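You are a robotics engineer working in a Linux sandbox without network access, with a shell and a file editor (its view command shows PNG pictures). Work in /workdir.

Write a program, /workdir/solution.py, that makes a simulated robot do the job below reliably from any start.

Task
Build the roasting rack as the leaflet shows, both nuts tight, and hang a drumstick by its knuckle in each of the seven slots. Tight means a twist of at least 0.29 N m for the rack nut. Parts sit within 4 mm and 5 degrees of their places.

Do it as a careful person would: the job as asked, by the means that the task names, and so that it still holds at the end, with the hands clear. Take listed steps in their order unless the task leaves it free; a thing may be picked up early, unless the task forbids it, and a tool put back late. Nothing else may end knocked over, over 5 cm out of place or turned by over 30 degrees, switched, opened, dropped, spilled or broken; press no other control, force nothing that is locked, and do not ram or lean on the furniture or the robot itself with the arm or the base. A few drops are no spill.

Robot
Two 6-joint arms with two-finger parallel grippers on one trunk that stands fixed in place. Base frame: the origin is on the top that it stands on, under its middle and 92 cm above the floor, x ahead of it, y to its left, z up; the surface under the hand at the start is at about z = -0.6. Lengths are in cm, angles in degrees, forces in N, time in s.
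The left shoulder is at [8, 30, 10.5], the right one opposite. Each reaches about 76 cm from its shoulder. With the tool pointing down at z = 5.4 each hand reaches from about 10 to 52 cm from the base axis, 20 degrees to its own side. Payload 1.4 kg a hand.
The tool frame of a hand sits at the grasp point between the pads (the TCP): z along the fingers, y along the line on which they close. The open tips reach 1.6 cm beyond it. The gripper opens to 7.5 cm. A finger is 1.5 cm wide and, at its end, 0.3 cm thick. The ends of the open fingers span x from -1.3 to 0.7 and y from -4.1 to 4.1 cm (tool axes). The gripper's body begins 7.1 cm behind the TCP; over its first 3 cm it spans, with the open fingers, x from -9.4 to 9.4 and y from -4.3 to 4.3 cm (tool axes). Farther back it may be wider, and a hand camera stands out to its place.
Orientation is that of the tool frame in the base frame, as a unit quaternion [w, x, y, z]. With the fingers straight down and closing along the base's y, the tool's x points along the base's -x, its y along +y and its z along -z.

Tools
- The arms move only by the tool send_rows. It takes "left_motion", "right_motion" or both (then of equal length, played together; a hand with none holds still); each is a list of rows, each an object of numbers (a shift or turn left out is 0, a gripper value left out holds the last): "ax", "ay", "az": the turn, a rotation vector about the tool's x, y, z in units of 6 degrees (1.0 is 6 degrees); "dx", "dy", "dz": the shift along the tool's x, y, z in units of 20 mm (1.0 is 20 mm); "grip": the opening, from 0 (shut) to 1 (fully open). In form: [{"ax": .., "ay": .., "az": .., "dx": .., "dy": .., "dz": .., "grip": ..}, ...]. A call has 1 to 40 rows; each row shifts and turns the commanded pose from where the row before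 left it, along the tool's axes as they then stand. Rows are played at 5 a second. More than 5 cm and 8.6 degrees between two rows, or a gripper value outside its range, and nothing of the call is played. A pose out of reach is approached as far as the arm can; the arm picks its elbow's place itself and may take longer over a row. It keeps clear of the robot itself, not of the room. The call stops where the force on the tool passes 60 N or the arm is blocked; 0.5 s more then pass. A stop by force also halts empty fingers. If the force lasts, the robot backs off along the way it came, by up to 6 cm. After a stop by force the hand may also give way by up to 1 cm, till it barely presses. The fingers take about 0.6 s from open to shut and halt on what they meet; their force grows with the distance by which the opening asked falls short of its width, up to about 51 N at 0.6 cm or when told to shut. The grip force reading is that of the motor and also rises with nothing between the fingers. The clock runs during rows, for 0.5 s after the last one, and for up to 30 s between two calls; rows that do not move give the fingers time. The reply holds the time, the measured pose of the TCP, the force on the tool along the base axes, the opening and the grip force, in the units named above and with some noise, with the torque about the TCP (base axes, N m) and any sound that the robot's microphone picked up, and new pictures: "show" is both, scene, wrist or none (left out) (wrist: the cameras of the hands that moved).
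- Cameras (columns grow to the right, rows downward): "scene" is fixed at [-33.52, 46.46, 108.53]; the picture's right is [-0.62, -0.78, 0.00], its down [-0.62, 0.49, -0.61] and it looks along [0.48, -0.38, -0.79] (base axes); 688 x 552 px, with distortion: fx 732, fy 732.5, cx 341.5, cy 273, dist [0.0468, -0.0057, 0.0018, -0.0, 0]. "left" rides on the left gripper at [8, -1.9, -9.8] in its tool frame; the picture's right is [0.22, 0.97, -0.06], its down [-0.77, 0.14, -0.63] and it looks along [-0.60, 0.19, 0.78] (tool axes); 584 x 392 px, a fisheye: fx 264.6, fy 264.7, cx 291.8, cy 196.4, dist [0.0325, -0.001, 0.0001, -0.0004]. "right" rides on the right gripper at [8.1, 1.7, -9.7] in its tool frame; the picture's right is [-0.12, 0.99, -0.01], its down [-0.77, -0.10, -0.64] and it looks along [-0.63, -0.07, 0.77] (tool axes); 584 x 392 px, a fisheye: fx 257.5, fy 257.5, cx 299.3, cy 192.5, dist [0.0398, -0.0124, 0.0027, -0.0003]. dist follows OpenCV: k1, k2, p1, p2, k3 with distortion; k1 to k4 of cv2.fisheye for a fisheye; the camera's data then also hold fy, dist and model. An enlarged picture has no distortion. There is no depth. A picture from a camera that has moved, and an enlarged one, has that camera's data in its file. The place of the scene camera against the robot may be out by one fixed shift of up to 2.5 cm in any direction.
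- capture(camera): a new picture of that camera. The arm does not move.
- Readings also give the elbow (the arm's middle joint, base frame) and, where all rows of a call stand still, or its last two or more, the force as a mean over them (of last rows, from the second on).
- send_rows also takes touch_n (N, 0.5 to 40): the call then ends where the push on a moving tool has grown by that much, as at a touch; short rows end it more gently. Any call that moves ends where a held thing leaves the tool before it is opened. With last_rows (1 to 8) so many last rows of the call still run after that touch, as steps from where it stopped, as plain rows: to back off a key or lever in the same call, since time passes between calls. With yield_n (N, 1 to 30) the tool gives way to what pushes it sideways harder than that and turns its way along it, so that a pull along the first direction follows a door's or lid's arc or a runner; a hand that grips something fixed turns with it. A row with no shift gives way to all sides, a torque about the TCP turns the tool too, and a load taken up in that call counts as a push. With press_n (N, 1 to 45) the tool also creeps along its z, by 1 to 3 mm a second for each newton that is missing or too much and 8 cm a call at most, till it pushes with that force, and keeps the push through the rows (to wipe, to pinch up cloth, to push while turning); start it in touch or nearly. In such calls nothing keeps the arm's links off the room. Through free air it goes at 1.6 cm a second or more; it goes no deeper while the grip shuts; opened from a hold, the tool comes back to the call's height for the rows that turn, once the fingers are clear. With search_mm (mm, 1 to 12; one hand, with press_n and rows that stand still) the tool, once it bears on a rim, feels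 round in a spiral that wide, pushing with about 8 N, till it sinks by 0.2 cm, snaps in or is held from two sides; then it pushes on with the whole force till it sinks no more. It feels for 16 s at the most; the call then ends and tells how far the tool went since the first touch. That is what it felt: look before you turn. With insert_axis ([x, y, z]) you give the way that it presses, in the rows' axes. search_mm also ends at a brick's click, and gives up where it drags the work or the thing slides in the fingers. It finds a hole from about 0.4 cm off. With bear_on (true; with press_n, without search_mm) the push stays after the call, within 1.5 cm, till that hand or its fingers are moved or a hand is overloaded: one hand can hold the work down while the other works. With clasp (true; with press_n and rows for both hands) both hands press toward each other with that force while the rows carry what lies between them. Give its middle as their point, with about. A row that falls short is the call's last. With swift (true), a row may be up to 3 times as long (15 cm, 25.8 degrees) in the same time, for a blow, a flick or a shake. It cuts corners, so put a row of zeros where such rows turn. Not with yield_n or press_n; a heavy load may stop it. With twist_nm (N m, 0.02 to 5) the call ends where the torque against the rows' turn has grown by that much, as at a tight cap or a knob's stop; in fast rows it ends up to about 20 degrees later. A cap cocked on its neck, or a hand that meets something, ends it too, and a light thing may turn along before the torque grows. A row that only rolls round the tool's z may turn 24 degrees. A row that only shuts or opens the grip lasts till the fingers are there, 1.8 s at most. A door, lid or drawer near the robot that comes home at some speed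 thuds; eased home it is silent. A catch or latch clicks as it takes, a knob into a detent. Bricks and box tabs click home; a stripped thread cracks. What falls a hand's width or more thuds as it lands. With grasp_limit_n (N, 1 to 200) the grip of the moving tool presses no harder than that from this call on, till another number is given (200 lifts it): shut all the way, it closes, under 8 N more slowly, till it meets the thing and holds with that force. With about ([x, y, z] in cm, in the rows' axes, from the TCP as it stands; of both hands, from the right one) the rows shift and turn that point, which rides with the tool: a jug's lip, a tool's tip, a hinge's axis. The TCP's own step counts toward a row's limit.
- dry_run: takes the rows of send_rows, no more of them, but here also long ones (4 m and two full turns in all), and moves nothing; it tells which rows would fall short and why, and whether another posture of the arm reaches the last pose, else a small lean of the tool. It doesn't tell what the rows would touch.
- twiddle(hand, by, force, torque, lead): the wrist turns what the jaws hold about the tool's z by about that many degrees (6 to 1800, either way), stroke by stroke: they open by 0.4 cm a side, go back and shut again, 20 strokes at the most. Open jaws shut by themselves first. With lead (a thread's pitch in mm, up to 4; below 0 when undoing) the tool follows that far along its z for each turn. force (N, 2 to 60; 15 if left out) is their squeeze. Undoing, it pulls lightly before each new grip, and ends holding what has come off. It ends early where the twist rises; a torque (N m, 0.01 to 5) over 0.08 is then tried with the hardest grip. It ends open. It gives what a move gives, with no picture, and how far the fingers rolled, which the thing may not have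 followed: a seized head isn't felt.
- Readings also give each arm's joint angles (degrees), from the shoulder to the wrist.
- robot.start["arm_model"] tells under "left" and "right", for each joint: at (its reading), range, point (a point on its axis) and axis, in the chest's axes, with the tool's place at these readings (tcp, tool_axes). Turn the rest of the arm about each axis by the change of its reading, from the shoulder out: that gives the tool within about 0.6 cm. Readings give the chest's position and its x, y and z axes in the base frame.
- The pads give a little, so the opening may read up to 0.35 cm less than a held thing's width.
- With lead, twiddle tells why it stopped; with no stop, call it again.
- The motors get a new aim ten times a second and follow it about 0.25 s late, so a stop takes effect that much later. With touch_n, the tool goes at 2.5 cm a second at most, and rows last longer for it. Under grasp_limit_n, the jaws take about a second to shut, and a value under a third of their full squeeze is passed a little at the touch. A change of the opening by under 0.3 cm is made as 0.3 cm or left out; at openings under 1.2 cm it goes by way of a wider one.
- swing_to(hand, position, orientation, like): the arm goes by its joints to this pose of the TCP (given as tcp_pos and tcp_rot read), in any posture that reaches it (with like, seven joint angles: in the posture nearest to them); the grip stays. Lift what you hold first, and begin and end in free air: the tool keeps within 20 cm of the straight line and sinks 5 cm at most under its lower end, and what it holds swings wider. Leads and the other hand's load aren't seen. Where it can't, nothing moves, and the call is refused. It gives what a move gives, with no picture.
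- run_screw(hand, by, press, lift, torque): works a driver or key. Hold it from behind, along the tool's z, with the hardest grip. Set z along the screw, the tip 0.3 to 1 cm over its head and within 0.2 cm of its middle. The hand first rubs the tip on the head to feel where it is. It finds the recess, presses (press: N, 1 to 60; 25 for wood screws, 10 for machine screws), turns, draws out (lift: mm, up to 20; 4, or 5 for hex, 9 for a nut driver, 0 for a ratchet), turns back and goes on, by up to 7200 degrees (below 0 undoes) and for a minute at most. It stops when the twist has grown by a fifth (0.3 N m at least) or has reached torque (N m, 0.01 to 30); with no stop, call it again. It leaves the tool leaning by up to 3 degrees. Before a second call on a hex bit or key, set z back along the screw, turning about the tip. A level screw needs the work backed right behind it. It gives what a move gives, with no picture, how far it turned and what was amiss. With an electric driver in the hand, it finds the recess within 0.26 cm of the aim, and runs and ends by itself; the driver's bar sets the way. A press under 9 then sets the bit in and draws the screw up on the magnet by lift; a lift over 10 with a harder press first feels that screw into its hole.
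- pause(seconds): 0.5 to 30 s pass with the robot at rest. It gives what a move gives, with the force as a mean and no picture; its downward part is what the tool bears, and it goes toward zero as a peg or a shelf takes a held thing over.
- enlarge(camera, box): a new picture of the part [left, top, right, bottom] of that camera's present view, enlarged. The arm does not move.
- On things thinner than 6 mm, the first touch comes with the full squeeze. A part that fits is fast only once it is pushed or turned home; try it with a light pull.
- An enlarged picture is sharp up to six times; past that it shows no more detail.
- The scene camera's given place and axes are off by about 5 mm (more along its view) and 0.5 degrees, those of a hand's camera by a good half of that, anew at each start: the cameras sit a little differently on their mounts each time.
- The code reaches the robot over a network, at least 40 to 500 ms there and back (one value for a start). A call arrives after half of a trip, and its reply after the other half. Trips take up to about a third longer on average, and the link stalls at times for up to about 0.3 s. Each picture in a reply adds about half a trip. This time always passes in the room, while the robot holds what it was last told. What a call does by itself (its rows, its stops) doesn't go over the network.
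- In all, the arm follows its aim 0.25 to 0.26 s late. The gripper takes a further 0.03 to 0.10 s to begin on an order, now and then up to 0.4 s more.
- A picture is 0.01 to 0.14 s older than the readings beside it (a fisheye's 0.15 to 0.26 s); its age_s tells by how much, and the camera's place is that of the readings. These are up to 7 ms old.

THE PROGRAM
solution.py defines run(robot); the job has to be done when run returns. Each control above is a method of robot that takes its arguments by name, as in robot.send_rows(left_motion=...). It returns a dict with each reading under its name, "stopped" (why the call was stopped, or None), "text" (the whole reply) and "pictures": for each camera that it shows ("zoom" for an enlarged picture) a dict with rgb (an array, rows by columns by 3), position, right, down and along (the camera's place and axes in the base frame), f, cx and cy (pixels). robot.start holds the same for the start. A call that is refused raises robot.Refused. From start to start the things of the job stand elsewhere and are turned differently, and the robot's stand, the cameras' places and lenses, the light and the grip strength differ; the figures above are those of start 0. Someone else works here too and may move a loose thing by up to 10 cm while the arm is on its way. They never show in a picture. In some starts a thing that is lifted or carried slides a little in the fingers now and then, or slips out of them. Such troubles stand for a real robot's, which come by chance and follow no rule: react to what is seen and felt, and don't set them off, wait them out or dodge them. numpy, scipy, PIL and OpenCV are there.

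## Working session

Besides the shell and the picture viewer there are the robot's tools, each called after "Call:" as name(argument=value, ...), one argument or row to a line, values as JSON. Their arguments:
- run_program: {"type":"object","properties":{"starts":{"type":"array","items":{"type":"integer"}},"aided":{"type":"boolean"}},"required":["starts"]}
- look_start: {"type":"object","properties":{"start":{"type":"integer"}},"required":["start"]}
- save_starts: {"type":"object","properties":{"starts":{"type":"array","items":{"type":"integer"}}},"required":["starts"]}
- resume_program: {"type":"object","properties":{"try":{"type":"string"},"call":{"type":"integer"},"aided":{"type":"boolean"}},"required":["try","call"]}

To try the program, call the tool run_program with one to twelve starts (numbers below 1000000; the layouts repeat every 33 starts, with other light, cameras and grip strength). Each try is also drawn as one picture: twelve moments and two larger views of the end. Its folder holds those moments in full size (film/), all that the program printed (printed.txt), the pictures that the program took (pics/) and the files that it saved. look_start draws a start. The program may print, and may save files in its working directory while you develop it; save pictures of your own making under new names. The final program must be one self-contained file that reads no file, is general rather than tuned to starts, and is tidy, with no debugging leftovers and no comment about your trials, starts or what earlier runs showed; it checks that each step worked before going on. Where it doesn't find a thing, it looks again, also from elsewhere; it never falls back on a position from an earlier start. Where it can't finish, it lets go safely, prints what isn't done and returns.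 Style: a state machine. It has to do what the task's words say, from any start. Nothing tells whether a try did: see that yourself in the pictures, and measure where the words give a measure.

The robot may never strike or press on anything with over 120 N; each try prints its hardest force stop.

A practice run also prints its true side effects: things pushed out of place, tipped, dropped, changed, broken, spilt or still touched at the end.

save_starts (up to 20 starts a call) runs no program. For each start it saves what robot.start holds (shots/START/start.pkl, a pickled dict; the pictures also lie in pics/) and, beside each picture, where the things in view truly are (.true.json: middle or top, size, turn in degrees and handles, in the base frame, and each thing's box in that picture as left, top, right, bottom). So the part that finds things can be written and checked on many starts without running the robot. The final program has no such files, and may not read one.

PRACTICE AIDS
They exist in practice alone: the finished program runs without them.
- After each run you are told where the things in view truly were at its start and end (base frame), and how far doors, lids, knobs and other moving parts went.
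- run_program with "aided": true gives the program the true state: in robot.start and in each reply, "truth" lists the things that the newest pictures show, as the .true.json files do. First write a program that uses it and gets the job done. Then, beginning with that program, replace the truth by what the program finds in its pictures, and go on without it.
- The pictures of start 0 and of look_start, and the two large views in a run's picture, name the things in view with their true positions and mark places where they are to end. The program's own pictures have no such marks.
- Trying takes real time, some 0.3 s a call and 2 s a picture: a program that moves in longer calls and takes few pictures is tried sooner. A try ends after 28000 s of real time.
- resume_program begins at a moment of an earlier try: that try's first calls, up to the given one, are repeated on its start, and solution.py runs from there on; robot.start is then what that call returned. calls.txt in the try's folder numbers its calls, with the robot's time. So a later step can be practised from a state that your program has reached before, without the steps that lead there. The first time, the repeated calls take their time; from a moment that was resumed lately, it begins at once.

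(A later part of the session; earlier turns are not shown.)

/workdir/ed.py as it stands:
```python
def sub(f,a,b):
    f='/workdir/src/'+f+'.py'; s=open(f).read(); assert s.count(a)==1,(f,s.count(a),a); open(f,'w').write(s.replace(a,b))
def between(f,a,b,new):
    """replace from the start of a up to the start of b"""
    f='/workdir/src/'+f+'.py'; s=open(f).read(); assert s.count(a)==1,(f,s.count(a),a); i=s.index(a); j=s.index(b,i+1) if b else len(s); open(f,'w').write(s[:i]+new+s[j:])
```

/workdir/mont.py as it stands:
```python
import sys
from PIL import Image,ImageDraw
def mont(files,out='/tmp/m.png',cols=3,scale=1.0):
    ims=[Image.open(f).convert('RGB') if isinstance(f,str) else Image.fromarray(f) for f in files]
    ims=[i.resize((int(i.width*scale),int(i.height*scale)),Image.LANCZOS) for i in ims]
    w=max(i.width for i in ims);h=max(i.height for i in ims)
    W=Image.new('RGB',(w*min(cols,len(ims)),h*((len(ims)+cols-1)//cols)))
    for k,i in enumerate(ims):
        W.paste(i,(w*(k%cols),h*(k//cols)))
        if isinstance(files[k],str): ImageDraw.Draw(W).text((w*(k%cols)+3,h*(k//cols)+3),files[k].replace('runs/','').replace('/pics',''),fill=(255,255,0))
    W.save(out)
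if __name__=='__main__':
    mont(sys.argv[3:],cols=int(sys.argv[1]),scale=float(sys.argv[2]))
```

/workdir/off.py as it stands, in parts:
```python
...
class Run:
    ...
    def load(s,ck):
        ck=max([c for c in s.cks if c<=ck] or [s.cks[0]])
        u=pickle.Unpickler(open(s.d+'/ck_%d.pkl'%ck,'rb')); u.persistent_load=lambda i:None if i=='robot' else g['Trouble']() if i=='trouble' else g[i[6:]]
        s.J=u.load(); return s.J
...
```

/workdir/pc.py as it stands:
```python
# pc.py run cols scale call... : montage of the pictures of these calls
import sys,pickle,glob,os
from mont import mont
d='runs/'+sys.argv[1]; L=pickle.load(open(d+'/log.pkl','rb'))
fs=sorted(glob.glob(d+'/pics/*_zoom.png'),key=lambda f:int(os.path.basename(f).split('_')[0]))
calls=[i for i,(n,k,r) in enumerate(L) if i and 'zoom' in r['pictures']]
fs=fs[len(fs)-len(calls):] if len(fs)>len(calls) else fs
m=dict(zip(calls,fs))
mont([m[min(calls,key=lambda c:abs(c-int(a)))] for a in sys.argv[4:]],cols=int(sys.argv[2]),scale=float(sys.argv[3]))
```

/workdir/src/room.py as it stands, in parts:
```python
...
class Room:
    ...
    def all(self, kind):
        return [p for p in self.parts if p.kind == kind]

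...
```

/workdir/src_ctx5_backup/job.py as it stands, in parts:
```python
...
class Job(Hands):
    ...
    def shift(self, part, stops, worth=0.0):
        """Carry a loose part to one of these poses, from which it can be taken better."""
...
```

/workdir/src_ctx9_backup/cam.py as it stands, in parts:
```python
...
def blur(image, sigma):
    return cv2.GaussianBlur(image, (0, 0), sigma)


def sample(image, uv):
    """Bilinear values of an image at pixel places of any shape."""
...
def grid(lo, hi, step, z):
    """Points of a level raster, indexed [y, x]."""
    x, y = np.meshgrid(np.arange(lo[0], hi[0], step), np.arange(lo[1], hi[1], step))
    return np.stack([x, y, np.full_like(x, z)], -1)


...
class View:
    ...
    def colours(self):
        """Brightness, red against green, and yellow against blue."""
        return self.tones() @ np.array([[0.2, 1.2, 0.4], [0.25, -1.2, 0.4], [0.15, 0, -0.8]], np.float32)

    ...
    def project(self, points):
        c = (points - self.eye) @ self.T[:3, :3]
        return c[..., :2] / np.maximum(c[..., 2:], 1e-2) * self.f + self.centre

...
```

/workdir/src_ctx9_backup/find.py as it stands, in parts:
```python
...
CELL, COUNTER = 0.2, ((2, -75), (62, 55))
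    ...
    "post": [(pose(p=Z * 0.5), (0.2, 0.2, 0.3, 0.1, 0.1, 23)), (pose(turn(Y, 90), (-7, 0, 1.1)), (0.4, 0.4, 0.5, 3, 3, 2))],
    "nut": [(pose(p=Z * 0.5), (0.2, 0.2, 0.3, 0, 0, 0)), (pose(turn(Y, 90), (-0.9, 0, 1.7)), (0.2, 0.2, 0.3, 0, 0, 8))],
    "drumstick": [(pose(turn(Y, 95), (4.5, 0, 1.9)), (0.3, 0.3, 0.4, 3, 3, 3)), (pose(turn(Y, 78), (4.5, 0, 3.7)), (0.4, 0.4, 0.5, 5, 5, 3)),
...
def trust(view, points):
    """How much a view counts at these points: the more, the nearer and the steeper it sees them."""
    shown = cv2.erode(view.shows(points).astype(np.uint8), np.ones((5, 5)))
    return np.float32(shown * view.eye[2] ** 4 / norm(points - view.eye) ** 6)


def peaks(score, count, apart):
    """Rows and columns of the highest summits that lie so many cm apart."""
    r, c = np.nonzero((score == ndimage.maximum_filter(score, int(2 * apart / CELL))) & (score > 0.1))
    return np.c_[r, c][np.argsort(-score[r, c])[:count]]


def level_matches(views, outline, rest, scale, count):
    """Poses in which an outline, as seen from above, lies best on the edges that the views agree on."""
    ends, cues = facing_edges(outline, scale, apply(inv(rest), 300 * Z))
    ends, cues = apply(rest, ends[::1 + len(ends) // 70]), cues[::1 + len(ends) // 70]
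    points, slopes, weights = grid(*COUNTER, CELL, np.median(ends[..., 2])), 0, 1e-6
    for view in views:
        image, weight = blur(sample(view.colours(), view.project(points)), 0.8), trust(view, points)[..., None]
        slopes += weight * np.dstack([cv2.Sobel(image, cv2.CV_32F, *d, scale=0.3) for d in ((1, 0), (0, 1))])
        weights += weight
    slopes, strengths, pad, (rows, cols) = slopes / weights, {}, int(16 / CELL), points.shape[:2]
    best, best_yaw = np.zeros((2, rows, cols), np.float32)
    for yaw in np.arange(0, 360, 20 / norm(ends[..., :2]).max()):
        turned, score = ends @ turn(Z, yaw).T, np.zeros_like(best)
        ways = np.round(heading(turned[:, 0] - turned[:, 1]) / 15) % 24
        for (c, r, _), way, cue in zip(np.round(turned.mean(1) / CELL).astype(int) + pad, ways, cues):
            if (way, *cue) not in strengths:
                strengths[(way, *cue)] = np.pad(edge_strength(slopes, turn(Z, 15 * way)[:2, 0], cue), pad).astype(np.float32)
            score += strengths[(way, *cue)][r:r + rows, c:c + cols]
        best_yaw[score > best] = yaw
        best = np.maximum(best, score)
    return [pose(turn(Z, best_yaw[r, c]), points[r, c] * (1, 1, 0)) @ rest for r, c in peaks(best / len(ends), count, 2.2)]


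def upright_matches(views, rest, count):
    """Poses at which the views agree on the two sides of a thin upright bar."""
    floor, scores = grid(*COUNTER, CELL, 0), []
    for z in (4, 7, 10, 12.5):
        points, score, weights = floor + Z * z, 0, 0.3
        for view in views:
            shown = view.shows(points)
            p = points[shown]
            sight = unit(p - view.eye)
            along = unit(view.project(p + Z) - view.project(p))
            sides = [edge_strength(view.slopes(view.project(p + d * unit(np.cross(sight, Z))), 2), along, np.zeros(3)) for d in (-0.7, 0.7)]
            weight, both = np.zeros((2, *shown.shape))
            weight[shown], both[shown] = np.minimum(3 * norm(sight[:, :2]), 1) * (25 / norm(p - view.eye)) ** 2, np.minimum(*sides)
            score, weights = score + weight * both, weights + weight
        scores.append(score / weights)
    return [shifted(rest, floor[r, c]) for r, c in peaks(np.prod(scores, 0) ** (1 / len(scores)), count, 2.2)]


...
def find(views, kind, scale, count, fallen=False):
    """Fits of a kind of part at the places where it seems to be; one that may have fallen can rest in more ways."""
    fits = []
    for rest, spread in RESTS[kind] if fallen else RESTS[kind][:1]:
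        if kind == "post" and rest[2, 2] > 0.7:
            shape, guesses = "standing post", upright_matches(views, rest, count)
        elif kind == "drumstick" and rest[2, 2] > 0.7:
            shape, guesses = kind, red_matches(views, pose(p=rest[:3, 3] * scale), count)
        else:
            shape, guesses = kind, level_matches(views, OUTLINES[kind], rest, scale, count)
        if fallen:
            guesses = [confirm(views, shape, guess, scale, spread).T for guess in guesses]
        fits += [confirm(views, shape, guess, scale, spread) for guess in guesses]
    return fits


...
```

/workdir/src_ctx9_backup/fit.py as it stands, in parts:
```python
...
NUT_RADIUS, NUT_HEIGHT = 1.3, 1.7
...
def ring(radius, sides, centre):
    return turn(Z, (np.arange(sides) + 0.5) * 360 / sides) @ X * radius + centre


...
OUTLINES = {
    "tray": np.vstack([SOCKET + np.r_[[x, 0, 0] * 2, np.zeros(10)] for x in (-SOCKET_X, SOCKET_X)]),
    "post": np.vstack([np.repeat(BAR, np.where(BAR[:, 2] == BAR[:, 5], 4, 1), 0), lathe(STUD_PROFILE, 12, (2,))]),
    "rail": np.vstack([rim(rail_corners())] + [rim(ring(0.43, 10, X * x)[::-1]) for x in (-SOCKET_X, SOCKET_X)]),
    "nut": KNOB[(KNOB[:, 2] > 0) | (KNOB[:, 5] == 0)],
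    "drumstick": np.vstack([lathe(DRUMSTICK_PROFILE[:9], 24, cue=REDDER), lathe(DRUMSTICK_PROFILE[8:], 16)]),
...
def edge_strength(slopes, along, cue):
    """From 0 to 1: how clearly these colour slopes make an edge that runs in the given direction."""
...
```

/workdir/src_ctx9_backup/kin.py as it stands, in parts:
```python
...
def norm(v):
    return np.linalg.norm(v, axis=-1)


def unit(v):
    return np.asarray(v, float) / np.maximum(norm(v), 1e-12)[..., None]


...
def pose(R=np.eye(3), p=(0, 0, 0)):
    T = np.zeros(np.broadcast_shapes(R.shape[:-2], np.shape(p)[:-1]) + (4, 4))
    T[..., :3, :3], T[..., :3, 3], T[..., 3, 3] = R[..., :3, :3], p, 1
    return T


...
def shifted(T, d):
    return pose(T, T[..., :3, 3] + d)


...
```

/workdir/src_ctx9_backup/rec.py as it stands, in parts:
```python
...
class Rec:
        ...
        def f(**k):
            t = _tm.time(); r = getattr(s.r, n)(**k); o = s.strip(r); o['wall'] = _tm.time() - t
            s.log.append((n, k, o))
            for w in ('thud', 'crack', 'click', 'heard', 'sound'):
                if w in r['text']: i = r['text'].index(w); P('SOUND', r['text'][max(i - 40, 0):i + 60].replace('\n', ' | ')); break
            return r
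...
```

```bash
cd /workdir && cat > t_tmp.py <<'E'
from off import *
import time,sys,re
def round_matches(views, rest, scale, count, mode):
    points, score, weights = grid(*COUNTER, CELL, rest[2,3] + NUT_HEIGHT*scale), 0, 2e-4
    spokes=ring(1,12,0)
    for view in views:
        image, weight = blur(sample(view.colours(), view.project(points)), 0.6), trust(view, points)
        slopes = np.dstack([cv2.Sobel(image, cv2.CV_32F, *d, scale=0.3) for d in ((1, 0), (0, 1))])
        sides=np.array([ndimage.shift(edge_strength(slopes, np.cross(Z,s)[:2], np.zeros(3)), -1.2*scale/CELL*s[1::-1], order=1) for s in spokes])
        if mode==0: sc=sides.mean(0)
        if mode==1: sc=np.sqrt(sides).mean(0)**2
        if mode==2: sc=ndimage.maximum_filter(np.sort(sides,0)[:8].mean(0),3)
        if mode==3: sc=ndimage.maximum_filter(np.sqrt(sides).mean(0)**2,3)
        score+=weight*sc; weights+=weight
    sc=score/weights
    return [(shifted(rest, points[r, c]*(1,1,0)),sc[r,c]) for r, c in peaks(sc+.1, count, 2.2)]
for name in sys.argv[1:]:
    R=Run(name); ck=R.cks[1]; R.load(ck); J=R.J
    nuts=[p.T[:2,3] for p in J.room.all('nut')]
    sets=[[c for c in R.calls if 49<c<=ck]]
    if name=='035_start67':
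        nuts.append(np.array((33.3,-20.4))); sets+=[[c for c in R.calls if a<c<=b] for a,b in((57,68),(68,80),(80,90))]
    for calls in sets:
        views=[R.view(c) for c in calls]
        G=level_matches(views,OUTLINES['nut'],pose(p=Z*.5),J.scale,30)
        o=[[k for k,T in enumerate(G) if min(norm(T[:2,3]-n) for n in nuts)<1.2]]
        for mode in range(4):
            G=round_matches(views,pose(p=Z*.45),J.scale,30,mode)
            o.append([k for k,(T,_) in enumerate(G) if min(norm(T[:2,3]-n) for n in nuts)<1.2])
        print(name,len(views),*o,flush=True)
E
(python t_tmp.py 035_start67 035_start83 035_start98 035_start84 035_start95 > /tmp/a.txt 2>&1 & python t_tmp.py 035_start97 035_start86 035_start90 035_start99 031_start74 031_start75 031_start78 031_start81 >/tmp/b.txt 2>&1; wait); cat /tmp/a.txt /tmp/b.txt
```

```text
035_start67 4 [1] [0, 8] [0, 5] [0, 4] [0, 4]
035_start67 6 [1, 27] [0, 2] [0, 1] [0, 2] [0, 1]
035_start67 6 [0, 27] [0, 15] [0, 7] [0, 3] [0, 2]
035_start67 6 [1, 18] [2, 7] [0, 4] [2, 4] [2, 4]
035_start83 6 [0, 1] [0, 1] [0, 1] [0, 1] [0, 1]
035_start98 4 [0, 1] [0, 1] [0, 1] [0, 1] [0, 1]
035_start84 6 [0, 1] [0, 1] [0, 1] [0, 1] [0, 1]
035_start95 4 [0, 1] [0, 1] [0, 1] [0, 1] [0, 1]
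035_start97 4 [0, 1] [0, 1] [0, 2] [0, 1] [0, 1]
035_start86 6 [0, 1] [0, 1] [0, 1] [0, 1] [0, 1]
035_start90 4 [0, 1] [0, 1] [0, 1] [0, 1] [0, 1]
035_start99 6 [0, 4] [0, 1] [0, 1] [0, 1] [0, 1]
031_start74 6 [0, 1] [0, 1] [0, 1] [0, 1] [0, 1]
031_start75 6 [0, 1] [0, 1] [0, 1] [0, 1] [0, 1]
031_start78 6 [0, 1] [0, 1] [0, 1] [0, 1] [0, 1]
031_start81 6 [0, 1] [0, 1] [0, 1] [0, 1] [0, 1]
```

```bash
cd /workdir && cp -r src src_ctx10_backup && cat > /tmp/e.py <<'E'
import sys; sys.path.insert(0,'/workdir')
from ed import *
sub('find','''def level_matches(views, outline, rest, scale, count):''','''def level_slopes(view, points):
    """A view's colour slopes on a level raster."""
    image = blur(sample(view.colours(), view.project(points)), 0.8)
    return np.dstack([cv2.Sobel(image, cv2.CV_32F, *d, scale=0.3) for d in ((1, 0), (0, 1))])


def level_matches(views, outline, rest, scale, count):''')
sub('find','''        image, weight = blur(sample(view.colours(), view.project(points)), 0.8), trust(view, points)[..., None]
        slopes += weight * np.dstack([cv2.Sobel(image, cv2.CV_32F, *d, scale=0.3) for d in ((1, 0), (0, 1))])
        weights += weight
''','''        weight = trust(view, points)[..., None]
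        slopes, weights = slopes + weight * level_slopes(view, points), weights + weight
''')
sub('find','''def upright_matches(''','''def round_matches(views, rest, scale, count):
    """Poses at which the views show a nut's round top, which glints in some and looks dark in others."""
    points, score, weights = grid(*COUNTER, CELL, rest[2, 3] + NUT_HEIGHT * scale), 0, 2e-4
    for view in views:
        slopes, weight = level_slopes(view, points), trust(view, points)
        sides = [ndimage.shift(edge_strength(slopes, unit(np.cross(Z, spoke))[:2], np.zeros(3)), -spoke[1::-1], order=1)
                 for spoke in ring(1.2 * scale / CELL, 12, 0)]
        score, weights = score + weight * ndimage.maximum_filter(np.sqrt(sides).mean(0) ** 2, 3), weights + weight
    return [shifted(rest, points[r, c] * (1, 1, 0)) for r, c in peaks(score / weights, count, 2.2)]


def upright_matches(''')
sub('find','''        elif kind == "drumstick" and rest[2, 2] > 0.7:''','''        elif kind == "nut" and rest[2, 2] > 0.7:
            shape, guesses = kind, round_matches(views, rest, scale, count)
        elif kind == "drumstick" and rest[2, 2] > 0.7:''')
sub('find','''"nut": [(pose(p=Z * 0.5), (0.2, 0.2, 0.3, 0, 0, 0)),''','''"nut": [(pose(p=Z * 0.4), (0.2, 0.2, 0.4, 0, 0, 0)),''')
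E
python /tmp/e.py; cat > t_tmp.py <<'E'
from off import *
import time,sys,re
for name in sys.argv[1:]:
    R=Run(name); ck=R.cks[1]; R.load(ck); J=R.J
    nuts=[p.T[:2,3] for p in J.room.all('nut')]
    sets=[[c for c in R.calls if 49<c<=ck]]
    if name=='035_start67':
        nuts.append(np.array((33.3,-20.4))); sets+=[[c for c in R.calls if a<c<=b] for a,b in((57,68),(68,80),(80,90))]
    for calls in sets:
        views=[R.view(c) for c in calls]
        F=find(views,'nut',J.scale,7)
        print(name,len(views),*['%s%.2f/%.2f'%('*' if min(norm(f.T[:2,3]-n) for n in nuts)<1.2 else '',f.merit,f.support) for f in F],flush=True)
E
(python t_tmp.py 035_start67 035_start83 035_start98 > /tmp/a.txt 2>&1 & python t_tmp.py 035_start97 035_start86 035_start90 035_start99 031_start74 >/tmp/b.txt 2>&1; wait); cat /tmp/a.txt /tmp/b.txt
```

```text
035_start67 4 0.38/0.62 *0.53/0.76 0.17/0.25 0.14/0.23 0.31/0.53 *0.37/0.69 0.25/0.49
035_start67 6 *0.44/0.65 0.37/0.59 *0.44/0.79 0.21/0.34 0.29/0.51 0.16/0.25 0.20/0.33
035_start67 6 *0.52/0.84 0.29/0.51 0.15/0.21 0.14/0.25 *0.45/0.86 0.28/0.45 0.18/0.29
035_start67 6 0.36/0.57 *0.60/0.86 0.28/0.49 0.27/0.46 *0.34/0.64 0.16/0.29 0.23/0.45
035_start83 6 *0.62/0.87 *0.59/0.85 0.33/0.58 0.19/0.35 0.17/0.29 0.34/0.58 0.20/0.30
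035_start98 4 *0.54/0.87 *0.55/0.88 0.27/0.51 0.20/0.38 0.16/0.24 0.31/0.51 0.20/0.41
035_start97 4 *0.62/0.84 *0.55/0.74 0.37/0.60 0.19/0.33 0.19/0.30 0.18/0.32 0.27/0.48
035_start86 6 *0.58/0.83 *0.66/0.90 0.39/0.65 0.21/0.31 0.15/0.27 0.35/0.62 0.22/0.39
035_start90 4 *0.64/0.91 *0.63/0.89 0.18/0.29 0.35/0.66 0.24/0.35 0.30/0.52 0.19/0.27
035_start99 6 *0.55/0.88 *0.49/0.82 0.31/0.54 0.14/0.23 0.14/0.23 0.29/0.54 0.15/0.25
031_start74 6 *0.60/0.87 *0.63/0.90 0.34/0.57 0.19/0.29 0.15/0.23 0.40/0.65 0.22/0.37
```

```bash
cd /workdir && cat lg.sh; ./lg.sh 035_start90 850 1030 'cand|STATE choose' | cut -c1-190 | tail -75
```

```text
#!/bin/bash
# lg.sh run from to [pattern to drop]
awk -v a=$2 -v b=$3 '{n=substr($1,2)+0; if(n>=a&&n<=b)print}' /workdir/runs/$1/out.txt | grep -v -E "${4:-cand|STATE choose| time }" | sed -e 's/  */ /g' -e 's/\[ /[/g' -e 's/ \]/]/g' -e 's/ sag .*//' | cut -c1-170
[876] fit137 knuckle [30.09 -20.49 14.18] d [-0.23 -0.04 0.] [-0.03 0. -0.] sup 1.00 0.56 24 LL
[876] caught -0.24 0.00 0.00 tip 1.15
[880] fit138 knuckle [30.51 -20.42 14.18] d [0.42 0.07 -0.] [-0.03 0.1 0.] sup 0.88 0.43 32 L
[880] hung (0.0, 1) [0.01 2.04 -0.]
[880] STATE hang_drumstick
[880] time None 1607
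[880] fetch knuckle [29.51 -39.98 2.19] right 0.13 z [0.06 0.36 -0.93]
[884] fit139 drumstick [29.52 -39.95 2.23] d [0. 0.03 0.06] [-0.16 -0.04 -0.09] sup 0.98 0.52 60 L
[887] miss [0.03 0.01 -0.] [-2.2 2.1 0.]
[890] open 0.02 2.50
[895] fit140 drumstick [30.43 -45.27 13.75] d [-0.01 -0.02 -0.1] [0.13 -0.17 -0.] sup 0.46 0.27 96 LL
[895] upright -25.51 slant -10.51 tilt 0.30 way 10.45 15 0.58 2.70 [-0.18 -0.05 1.06]
[898] fit141 drumstick [34.44 -49.48 18.58] d [0.04 0.01 0.03] [-0.08 0.19 -0.] sup 0.76 0.44 126 LL
[898] upright 10.91 slant -11.93 tilt 0.37 way 10.45 10 0.51 2.30 [0.06 -0.06 0.76]
[901] fit142 drumstick [35.57 -25.94 19.65] d [0.02 0.01 0.01] [-0.08 0.07 -0.] sup 0.61 0.33 114 LL
[901] upright 13.08 slant 1.35 tilt 0.37 way 10.45 15 0.58 5.20 [0.01 -0.11 0.86]
[901] fit143 rail [28.72 -20.71 14.09] d [0.24 0.1 -0.01] [-0.36 -0.01 0.49] sup 0.85 0.55 82 LL
[904] fit144 knuckle [33.7 -25.45 15.23] d [-0.01 0. 0.01] [-0.01 0.48 0.07] sup 0.75 0.44 56 LL
[904] fit145 rail [28.65 -20.73 14.07] d [-0.07 -0.02 -0.] [-0.15 -0.22 0.08] sup 0.95 0.56 84 LL
[908] slid [0.02 -0. 0.24]
[911] fit146 knuckle [31.8 -25.99 15.25] d [-0.09 0.03 0.05] [0.11 5.73 0.01] sup 0.93 0.50 58 LL
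[911] held 2.13 1.17 tip 0.62 [-0.07 -0.08 0.92] at [0.01 2.14 1.14]
[916] fit147 rail [28.59 -20.62 14.07] d [-0.03 0.12 0.] [0.13 -0.23 0.22] sup 0.94 0.60 88 LL
[916] fit148 knuckle [31.43 -25.69 14.11] d [-0.08 0.21 -0.] [0.09 0. 0.] sup 0.39 0.22 56 LL
[920] fit149 knuckle [31.48 -25.66 14.11] d [-0.03 0.25 0.] [0.04 0.02 0.] sup 0.35 0.20 40 L
[920] TROUBLE hang_drumstick the drumstick is not where it was
[920] STATE recover
[921] STATE check
[921] time 1333.70 1670
[935] fit150 rail [28.66 -20.61 14.06] d [0.07 0.02 -0.01] [-0.09 0.11 -0.26] sup 0.91 0.64 447 LLLLLLLL
[935] fit151 nut [31.01 -32.44 14.09] d [-0.01 -0.01 -0.03] [-0. 0. 0.] sup 0.79 0.46 214 LLLLL
[935] seen nut 12.10 [12.17 0.05 0.05]
[935] fit152 nut [26.46 -8.91 14.17] d [-0.04 -0. -0.03] [-0. 0. 0.] sup 0.76 0.40 168 LLLLL
[935] seen nut -12.10 [-12.01 0.07 0.09]
[935] fit153 knuckle [25. -12.52 13.97] d [0.46 0.03 -0.34] [0.18 0.29 -0.] sup 0.86 0.51 160 LLLLL
[935] seen drumstick (-8.7, -1) [-8.71 -2.08 -0.05]
[935] fit154 knuckle [26.4 -18.14 14.] d [0.02 0. -0.04] [0.08 -0. 0.] sup 0.89 0.54 178 LLLLL
[935] seen drumstick (-2.9, -1) [-2.88 -1.77 -0.01]
[935] fit155 knuckle [27.46 -23.75 14.08] d [0.08 0.1 0.01] [-0.06 0.11 0.] sup 0.84 0.52 178 LLLLL
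[935] seen drumstick (2.9, -1) [2.88 -1.79 0.07]
[935] fit156 knuckle [28.49 -29.43 14.08] d [0.11 0.05 -0.1] [-0. 0.11 0.] sup 0.84 0.51 184 LLLLL
[935] seen drumstick (8.7, -1) [8.71 -1.86 0.08]
[935] fit157 knuckle [30.46 -14.33 14.09] d [0.01 0.08 -0.21] [-0.09 0.19 -0.] sup 0.90 0.57 184 LLLLL
[935] seen drumstick (-5.8, 1) [-5.87 2.99 -0.07]
[935] fit158 knuckle [30.45 -20.25 14.07] d [-0.19 -0.01 -0.11] [-0.08 0.18 -0.] sup 0.92 0.53 182 LLLLL
[935] seen drumstick (0.0, 1) [-0.01 1.84 -0.05]
[935] fit159 knuckle [31.72 -25.56 13.93] d [0.16 0.34 -0.18] [-0.04 0.01 -0.] sup 0.33 0.21 184 LLLLL
[944] fit160 knuckle [31.81 -26.26 13.75] d [0.25 -0.36 -0.36] [0.08 0.11 0.] sup 0.45 0.24 184 LLLLL
[955] fit161 knuckle [31.56 -25.9 12.62] d [-0.01 -0. -1.49] [-0.05 -1.15 -0.] sup 0.39 0.26 200 LLLLL
[955] seen drumstick None [5.8 1.85 0.]
[955] STATE search
[955] time None 1750
[966] adopt drumstick [42.41 -23.15 2.1] [0.95 0.2 -0.24] 0.41 0.64
[966] STATE hang_drumstick
[966] time None 1807
[966] ease drumstick -9.37 1.43 0.22 [41.26 -23.65 2.1] [-0.2 0.95 -0.24]
[966] fetch drumstick [42.41 -23.15 2.1] right 0.22 z [-0.2 0.1 -0.98]
[970] fit162 drumstick [42.42 -23.16 2.11] d [0. 0.03 0.01] [-0.03 0.05 -0.5] sup 0.79 0.44 84 L
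[973] miss [-0.06 0.02 -0.04] [-0.2 0.6 -0.4]
[974] open 0.05 1.80
[977] fit163 drumstick [41.02 -23.51 4.45] d [-0.34 -0.09 0.72] [7.22 5.52 0.34] sup 0.71 0.34 69 L
[981] STATE hang_drumstick
[981] time 1504.20 1851
[981] fetch knuckle [41.26 -23.65 2.1] right 1.12 z [0.1 -0.49 -0.87]
[985] fit164 drumstick [37.88 -23.91 1.46] d [-2.41 0.11 -0.52] [-1.45 -0.38 13.15] sup 0.44 0.26 73 -
[985] TROUBLE hang_drumstick the drumstick is not where it was
[985] STATE recover
[985] STATE search
[985] time None 1858
[996] adopt drumstick [37.83 -24.16 1.18] [-0.32 0.94 -0.11] 0.52 0.87
[996] STATE hang_drumstick
[996] time None 1910
[996] fetch knuckle [37.83 -24.16 1.18] right 0.61 z [-0.02 -0.37 -0.93]
[1000] fit165 drumstick [37.67 -24.14 1.21] d [-0.17 0.02 0.02] [0.2 0.06 -0.07] sup 0.82 0.48 77 -
[1005] miss [0.05 -0. 0.02] [1.4 1.4 -0.7]
```

```bash
cd /workdir && cat src/plan.py
```

```text
# ------------------------------------------------------------------- grasps
TIP, PAD_MIDDLE, PAD_HALF = 1.6, -0.15, 0.85
WIDTHS = {"post": POST_WIDTH, "rail": SLOT_PITCH - 2 * SLOT_HALF, "nut": 2 * NUT_RADIUS, "knuckle": 2 * KNUCKLE_RADIUS, "drumstick": 3.9}
SPANS, BRACING_SPAN, HANGING_SPAN = {"post": 4.0, "rail": 5.25, "nut": 4.6, "knuckle": 4.2, "drumstick": 5.5}, 1.1, 3.6
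HANGING_PLACE, HANGING_WAY, HANGING_LAG = 1.85, ((3.3, 1.4), (2.1, 1.2), (0, 0.7), (0, 4)), 15

HOPELESS = -5
Plan = collections.namedtuple("Plan", "merit arm part grasp goal")
Turning = collections.namedtuple("Turning", "merit grasp high low brace")


def best(choices):
    return max(choices, key=lambda choice: choice.merit)


def share_out(table, urgency=1):
    """One plan from each row and column of a table, such that their merits add up best."""
    merits = np.multiply([[plan.merit for plan in row] for row in table], urgency)
    return [table[i][j] for i, j in zip(*optimize.linear_sum_assignment(merits, maximize=True))]


def leaning(yaw, lean, spot, depth):
    """Tool poses that lean from straight down, the camera's side sinking, with the spot so deep between the tips."""
    R = turn(Z, yaw) @ turn(Y, -np.asarray(lean, float)) @ DOWN
    return pose(R, spot - R[..., 0] * PAD_MIDDLE - R[..., 2] * (TIP - np.asarray(depth)[..., None]))


def lean_of(up):
    """The lean at which this direction of the tool points upward."""
    return math.degrees(math.atan2(-up[0], -up[2]))


def plumb(yaw, up):
    """A tool pose with this yaw in which this direction of the tool points upward."""
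    tool = leaning(yaw, lean_of(up), np.zeros(3), 0.0)
    return pose(turn(unit(np.cross(tool[:3, 1], Z)), math.degrees(math.asin(up[1])))) @ tool


def tip_depth(height, lean):
    """How deep a spot at this height over a floor can lie between tips that lean so far."""
    return (height - PAD_HALF * abs(np.sin(np.radians(lean)))) / np.cos(np.radians(lean))


def nut_grasps(yaw, lean, scale):
    return leaning(yaw, lean, Z * 1.15 * scale, tip_depth(1.15 * scale - 0.2, lean))


def lowest_tip(tools, span):
    x, y = combinations((PAD_MIDDLE - PAD_HALF, PAD_MIDDLE + PAD_HALF), (-span / 2, span / 2))
    return (tools[..., 2, :2] @ (x, y)).min(-1) + tools[..., 2, 2:] @ (TIP, 1)


def underside(part, T):
    return (T[..., 2, :3] @ part.balls[:, :3].T - part.balls[:, 3]).min(-1) + T[..., 2, 3]


def footing(part, T):
    """The point of the floor under the middle of a part that rests at T."""
    return np.r_[apply(T, part.balls[:, :3].mean(0))[:2], underside(part, T)]


def spun(part, R, places, step=30):
    """Poses in which a part, tilted like R and turned any way round, rests with its middle on one of these places."""
    poses = pose(turn(Z, range(0, 360, step)) @ R) @ pose(p=-part.balls[:, :3].mean(0))
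    return np.concatenate([shifted(poses, place - np.outer(underside(part, poses), Z)) for place in places])


def stopovers(room, part, tray):
    """Free poses in which a part can be set down to be taken anew; a nut that has tipped gets nearer to upright."""
    if part.kind == "rail":
        yaw, x, along = combinations([*range(45, 136, 15), *range(-135, -44, 15)], (-5, 0, 5), (-4.5, -2, 0, 2, 4.5))
        stops = tray.at(0, 0, TRAY_RIM + RAIL_THICKNESS) @ pose(turn(Z, yaw), np.outer(x, X)) @ pose(p=np.outer(along, X))
        holders = inv(stops)[:, :2] @ np.transpose([post.home[:, 3] for post in room.fitted("post")])
        return room.vacant(part, stops[(abs(holders) > RAIL_HALF[:, None] * part.scale + 2).any(1).all(1)], [tray])
    places = [footing(part, T) for T in [part.T] + [p.home for p in room.fitted(part.kind)]]
    if part.kind == "drumstick":
        return room.vacant(part, spun(part, part.T[:3, :3], [*places, *ring(5, 4, places[0])], 45))
    R = turn(Y, 90 * (part.T[2, 2] < -0.5)) if part.kind == "nut" else part.T[:3, :3]
    return room.vacant(part, spun(part, R, [*places, tray.at(0, 0, TRAY_FLOOR)[:3, 3]]))


def across(drumstick, along, side, lean, roll):
    """Tool poses that close across a lying drumstick, so far along it."""
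    T, depth = drumstick.T, tip_depth(0.95 * drumstick.scale - abs(roll) / 70, lean)
    spots = apply(T, np.outer(along, drumstick.scale * Z))
    return pose(turn(T[:3, 2], roll), spots) @ leaning(heading(np.outer(side, T[:3, 2])), lean, np.zeros(3), depth)


def grasps(part):
    """Tool poses, in the frame of a resting part, by which it can be carried, and what speaks against each."""
    T, s, floor = part.T, part.scale, underside(part, part.T)
    if part.kind == "post":
        yaw, lean, height = combinations(range(0, 360, 90), (-110, -90, *range(-50, 61, 10), 90, 110), (4, 7.5, 10.5, 12.3))
        picks = T @ leaning(yaw, lean, np.outer(height, Z * s), 1.4)
        against = abs(lean - 10) / 300 + np.clip((abs(lean) - 40) / 25, 0, 0.7) + 99 * ((abs(lean) <= 60) & (height < 10))
    elif part.kind == "drumstick":
        side, lean, roll = combinations((1, -1), range(-50, 51, 10), range(-24, 25, 8))
        picks, against = across(part, -7.0, side, lean, roll), abs(lean) / 200 + abs(roll) / 100
    elif part.kind == "nut":
        yaw, lean = combinations(range(0, 360, 30), range(-180, 180, 10))
        picks = T @ leaning(yaw, lean, Z * 1.15 * s, 0.9)
        against = abs(picks[:, 2, 1]) + abs(picks[:, 2, 0]) / 4
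    else:
        yaw, lean, tab = combinations((90, -90), range(0, 51, 10), (-1, 0, 1))
        spots = np.c_[tab * SLOT_PITCH / 2, np.where(tab, 2.35, -2.35), np.full(len(tab), -RAIL_THICKNESS / 2)]
        picks, raised = T @ leaning(yaw, lean, spots * s, tip_depth(1.1 * s, lean)), T[2, 3] > 1.5
        floor, against = floor * (not raised), 0.1 * abs(tab) + (abs(lean - 25) / 200 if raised else lean / 5)
    return inv(T) @ shifted(picks, np.outer(np.maximum(floor + 0.08 - lowest_tip(picks, WIDTHS[part.kind]), 0), Z)), against


def before(part, picks, share=1.0):
    """Where the hand stands just before it closes in, or this share of the way there."""
    return shifted(picks, share * (-6 * picks[..., :3, 2] if part.kind == "post" else 4.5 * Z))


def raising(drumstick):
    """The shifts of the knuckle that raise a lying drumstick about its thick end; close to an arm's foot, they lead straight up."""
    T, radius = drumstick.T, (8.4 + KNUCKLE_MIDDLE) * drumstick.scale
    arc = np.linspace(math.asin(np.clip(T[2, 2], 0, 0.93)), math.asin(0.93), 12)
    roomy = min(norm(T[:2, 3] - foot(hand)[:2]) for hand in SIDE) > 15
    rises = radius * (np.outer(np.cos(arc), unit(T[:3, 2] * (1, 1, 0)) * roomy) + np.outer(np.sin(arc), Z))
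    return rises - rises[0]


def merit_of(comfort):
    """A grasp with little room counts as much worse, and one with none as hopeless."""
    return comfort - 3 * np.maximum(0.25 - comfort, 0) - 9 * (comfort <= 0)


def pick_comfort(room, arm, part, picks, by, then=()):
    stages = [before(part, picks, share) for share in (0, 1, 0.33, 0.67)] + [shifted(picks, shift) for shift in then]
    return room.comfort(arm, stages, SPANS[by] * part.scale, [part], give=np.repeat((0, 35), (4, len(then))))


def plan_carry(room, arm, part, goals, rise, worth=0.0):
    """The grasp and the goal that suit best for setting a part down from so far above."""
    if arm.load:
        holds, against, comfort = inv(arm.hold)[None], np.zeros(1), np.ones(1)
    else:
        holds, against = grasps(part)
        holds, against = holds[against < 9], against[against < 9]
        comfort = pick_comfort(room, arm, part, part.T @ holds, part.kind)
    comfort = np.repeat(comfort[:, None], len(goals), 1)
    live = np.nonzero(comfort > 0)
    ends = goals[live[1]] @ holds[live[0]]
    comfort[live] = np.minimum(comfort[live], room.comfort(arm, [ends, shifted(ends, rise * Z)], WIDTHS[part.kind] + 1, [part]))
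    merit = merit_of(comfort) + worth - (against + room.whim(part, len(holds)))[:, None]
    k, goal = np.unravel_index(merit.argmax(), merit.shape)
    return Plan(merit.max(), arm, part, holds[k], goals[goal])


def stroke(room, arm, seat, grasp, skip):
    """The widest range of turns about a nut's axis, highest first, that the arm can make with this grasp."""
    yaws, run, longest = np.arange(0, -720, -10), [], []
    poses = seat @ pose(turn(Z, yaws[:36])) @ grasp
    comfort = room.comfort(arm, [shifted(poses, Z * rise) for rise in (0.3, 1.0)], SPANS["nut"], skip)
    for yaw, free in zip(yaws, np.tile(comfort > 0.08, 2)):
        run = run + [yaw] if free else []
        longest = max(longest, run, key=len)
    return (longest[0], longest[-1]) if longest else (0, 0)


def bracing(room, helper, rail, x, beside):
    """A pose, in the rail's frame, in which a hand bears on the rail away from the nut at x and from the arm beside it."""
    along, yaw, lean = combinations(-np.sign(x) * SLOT_PITCH * np.array([0.25, 0.75, 1.25]), range(0, 360, 30), range(-20, 61, 10))
    braces = leaning(yaw, lean, np.outer(along, X * rail.scale), tip_depth(0, lean))
    comfort = room.comfort(helper, [shifted(rail.T @ braces, Z * rise) for rise in (0.5, 3)], BRACING_SPAN, [], beside)
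    merit = merit_of(np.minimum(comfort, 0.6)) + abs(along) / 40 - abs(lean - 10) / 200
    return braces[merit.argmax()] if merit.max() > -0.2 else None


def turning(room, arm, rail, x, lean):
    """How an arm can turn a nut at this end of the rail with this lean, if possible while the other hand braces the rack."""
    seat, grasp, ways = rail.at(x, 0, 0), nut_grasps(0, lean, rail.scale), []
    top, bottom = stroke(room, arm, seat, grasp, [nut for nut in room.all("nut") if nut.seat == x])
    for high, low in {(top, bottom), (top, max(top - 110, bottom)), (min(bottom + 110, top), bottom)}:
        poses = seat @ pose(turn(Z, np.linspace(high, low, 6)), 0.5 * Z) @ grasp
        brace = bracing(room, arm.other, rail, x, arm.angles(poses)) if high - low > 20 else None
        merit = merit_of(min((high - low - 20) / 140, 0.5)) + min(high - low, 170) / 250 - abs(lean - 15) / 100
        ways.append(Turning(merit + 0.5 * (brace is not None), grasp, high, low, brace))
    return best(ways)


def plan_nut(room, arm, nut, ways):
    """How an arm would take a nut; the goal is the way in which it would turn it."""
    def plan(way):
        if arm.load or nut.seat:
            return Plan(way.merit + room.whim(nut), arm, nut, None, way)
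        turns = pose(turn(Z, np.arange(0, 360, 15))) @ way.grasp
        comfort = pick_comfort(room, arm, nut, nut.T @ turns, "nut") if nut.T[2, 2] > 0.5 else np.full(len(turns), 10 * nut.T[2, 2] - 10)
        comfort += 0.1 * np.maximum(np.minimum(np.roll(comfort, 2), np.roll(comfort, -2)), 0)
        return Plan(way.merit + merit_of(min(comfort.max(), 0.6)) + room.whim(nut), arm, nut, turns[comfort.argmax()], way)

    return best(map(plan, ways))


def knuckle_spot(rail, slot, out, up):
    """Where a knuckle's middle is, so far out of its slot and above the rail."""
    return rail.at(slot[0], slot[1] * (HANGING_PLACE + out), KNUCKLE_MIDDLE + up)[:3, 3]


def hanging_ways(room, arm, rail, slot, skip=()):
    """Yaws and leans with which the hand can bring a knuckle into a slot, and the merit of each."""
    yaw, lean = combinations(np.arange(0, 360, 15), range(-20, 46, 5))
    poses = [leaning(yaw + heading(rail.T[:3, 1]), lean, knuckle_spot(rail, slot, *step), 0.8) for step in HANGING_WAY]
    merit = merit_of(np.minimum(room.comfort(arm, poses, 3.4, skip), 0.6)) - 0.2 * abs(np.sin(np.radians(yaw)))
    return yaw + heading(rail.T[:3, 1]), lean, merit - abs(lean - 12) / 200 + np.minimum(lean, 0) / 80


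def knuckle_picks(room, arm, part):
    """Tool poses that take a loose drumstick, the leans at which it will then hang straight, and the merit of each."""
    if part.upright():
        yaw, lean, side, roll = combinations(range(0, 360, 30), range(-10, 41, 10), [0], [0])
        picks = leaning(yaw, lean, part.at(0, 0, KNUCKLE_MIDDLE)[:3, 3], 0.9)
    else:
        side, lean, roll = combinations((1, -1), range(-30, 41, 10), (0, -8, 8, -16, 16))
        picks = across(part, KNUCKLE_MIDDLE, side, lean, roll)
    rises = raising(part)
    comfort = pick_comfort(room, arm, part, picks, "knuckle", [*rises[5::3], rises[-1] + 4 * Z])
    merit = merit_of(np.minimum(comfort, 0.6)) - abs(lean) / 200 - abs(roll) / 25
    return picks, lean + side * HANGING_LAG, merit + room.whim(part, len(merit))


def plan_drumstick(room, part, slots, ways):
    """For each slot, the best plan to hang this drumstick there; the hanging ways are given by arm and slot."""
    def plan(arm, slot):
        (poses, straight, here), (_, leans, there) = picks[arm], ways[arm, slot]
        merit = here + (there - abs(straight[:, None] - leans) / 80).max(1)
        return Plan(merit.max(), arm, part, inv(part.T) @ poses[merit.argmax()], slot)

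    picks = {arm: knuckle_picks(room, arm, part) for arm in room.arms}
    return [best(plan(arm, slot) for arm in room.arms) for slot in slots]
```

```bash
cd /workdir && python pc.py 035_start90 4 0.65 910 911 916 966 970 977 985 1000 ; ./lg.sh 035_start90 1000 1130 'cand|STATE|time' | cut -c1-150 | head -30; python jq.py 035_start90 1001 1014 | cut -c1-140
```

```text
[1000] fit165 drumstick [37.67 -24.14 1.21] d [-0.17 0.02 0.02] [0.2 0.06 -0.07] sup 0.82 0.48 77 -
[1005] miss [0.05 -0. 0.02] [1.4 1.4 -0.7]
[1036] open 0.47 3.10
[1036] TROUBLE hang_drumstick the fingers have missed the knuckle
[1038] fetch knuckle [37.67 -24.14 1.21] right 0.62 z [-0.23 0.28 -0.93]
[1042] fit166 drumstick [37.99 -24.23 1.22] d [0.73 0.07 -0.01] [0.2 0.09 5.35] sup 1.00 0.50 52 L
[1048] miss [0.04 0.06 -0.09] [-1.2 0.2 0.7]
[1055] open 0.68 3.30
[1055] TROUBLE hang_drumstick the fingers have missed the knuckle
[1057] fetch knuckle [37.99 -24.23 1.22] right 1.12 z [-0. -0. -1.]
[1061] fit167 drumstick [38.11 -24.23 1.21] d [0.04 -0.04 -0.03] [0.24 0.11 -0.95] sup 0.89 0.50 81 -
[1065] miss [-0.04 0.04 0.] [0.4 0.6 0.3]
[1092] open 0.54 3.30
[1092] TROUBLE hang_drumstick the fingers have missed the knuckle
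[1103] adopt drumstick [38.37 -24.33 1.32] [-0.44 0.89 -0.1] 0.50 0.84
[1103] fetch knuckle [38.37 -24.33 1.32] right 1.50 z [-0.05 -0.22 -0.98]
[1107] fit168 drumstick [38.28 -24.28 1.26] d [-0.09 0.05 -0.06] [0.05 0.04 -0.04] sup 0.82 0.50 71 -
[1112] miss [0.01 -0.07 -0.] [2.3 0. -0.5]
[1115] open 0.61 3.20
[1115] TROUBLE hang_drumstick the fingers have missed the knuckle
[1117] fetch knuckle [38.28 -24.28 1.26] right 1.10 z [0.03 -0.37 -0.93]
[1121] fit169 drumstick [38.33 -24.29 1.32] d [0.07 0. 0.06] [0.06 0.02 0.34] sup 0.75 0.47 77 -
[1123] miss [-0.01 0.02 -0.05] [1.3 0.1 0.9]
1001 r 7 q 14.7 22.3 103.4 62.8 -20.4 -89.2 | c-q -0.5 -0.1 0.9 -0.5 0.2 0.7 | p 37.1 -23.5 1.3 | F -1 0 0 tz 0.00 op 4.13  
1002 r 1 q 14.7 22.2 103.6 62.4 -20.5 -89.2 | c-q -0.5 -1.1 0.7 -0.1 -0.2 0.7 | p 37.1 -23.6 1.2 | F 1 0 -0 tz 0.00 op 4.13  
1003 r 1 q 14.8 22.2 103.6 62.4 -20.5 -89.2 | c-q -0.6 -1.2 0.8 -0.1 -0.2 0.8 | p 37.1 -23.6 1.2 | F 2 1 -0 tz -0.04 op 4.13  
1004 r 1 q 14.7 22.0 104.0 62.5 -20.4 -89.1 | c-q -0.6 -1.2 0.6 -0.1 -0.4 0.8 | p 37.0 -23.6 1.2 | F 2 1 1 tz -0.03 op 4.13  
1005 r 1 q 14.6 22.0 103.9 62.4 -20.4 -88.8 | c-q -0.5 -1.2 0.2 -0.1 -0.5 0.6 | p 37.0 -23.6 1.2 | F 1 1 -1 tz -0.03 op 4.13  
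1006 r 1 q 14.7 21.7 104.0 62.6 -20.6 -88.8 | c-q -0.6 -0.9 0.1 -0.4 -0.4 0.6 | p 37.0 -23.7 1.4 | F 2 0 -0 tz -0.08 op 2.62 G0.0 
1007 r 1 q 14.6 21.7 103.9 62.8 -20.6 -88.9 | c-q -0.5 -0.9 0.2 -0.5 -0.3 0.7 | p 36.9 -23.7 1.4 | F 0 1 -0 tz -0.04 op 2.62 G0.0 
1008 r 1 q 14.6 21.7 103.9 62.8 -20.6 -88.9 | c-q -0.5 -0.9 0.2 -0.5 -0.3 0.7 | p 36.9 -23.7 1.4 | F 0 0 -0 tz -0.08 op 2.62 G0.0 
1009 r 1 q 14.6 21.7 104.0 62.3 -20.5 -88.8 | c-q -0.5 -0.9 0.1 -0.1 -0.4 0.6 | p 37.0 -23.7 1.4 | F 1 -0 1 tz -0.02 op 3.04 G3.0 
1010 r 1 q 14.6 21.6 104.1 62.4 -20.6 -89.0 | c-q -0.5 -0.8 0.0 -0.2 -0.4 0.7 | p 37.0 -23.7 1.4 | F 1 -0 -0 tz -0.04 op 2.69 G0.0 
1011 r 1 q 14.6 21.6 104.1 62.4 -20.6 -89.0 | c-q -0.5 -0.8 0.0 -0.2 -0.4 0.7 | p 37.0 -23.7 1.4 | F 0 0 0 tz 0.00 op 2.69 G0.0 
1012 r 1 q 14.6 21.6 104.1 62.4 -20.6 -89.0 | c-q -0.5 -0.8 0.0 -0.2 -0.4 0.7 | p 37.0 -23.7 1.4 | F 1 1 0 tz -0.02 op 2.69 G0.0 
1013 r 1 q 14.6 21.6 104.1 62.1 -20.5 -88.8 | c-q -0.5 -0.8 0.0 0.1 -0.4 0.5 | p 37.1 -23.6 1.4 | F 2 0 -1 tz -0.03 op 3.01 G3.0 
1014 r 1 q 14.6 21.6 104.1 62.4 -20.6 -88.8 | c-q -0.5 -0.8 0.0 -0.1 -0.4 0.6 | p 37.0 -23.7 1.4 | F 2 1 0 tz -0.03 op 2.69 G0.0 
```

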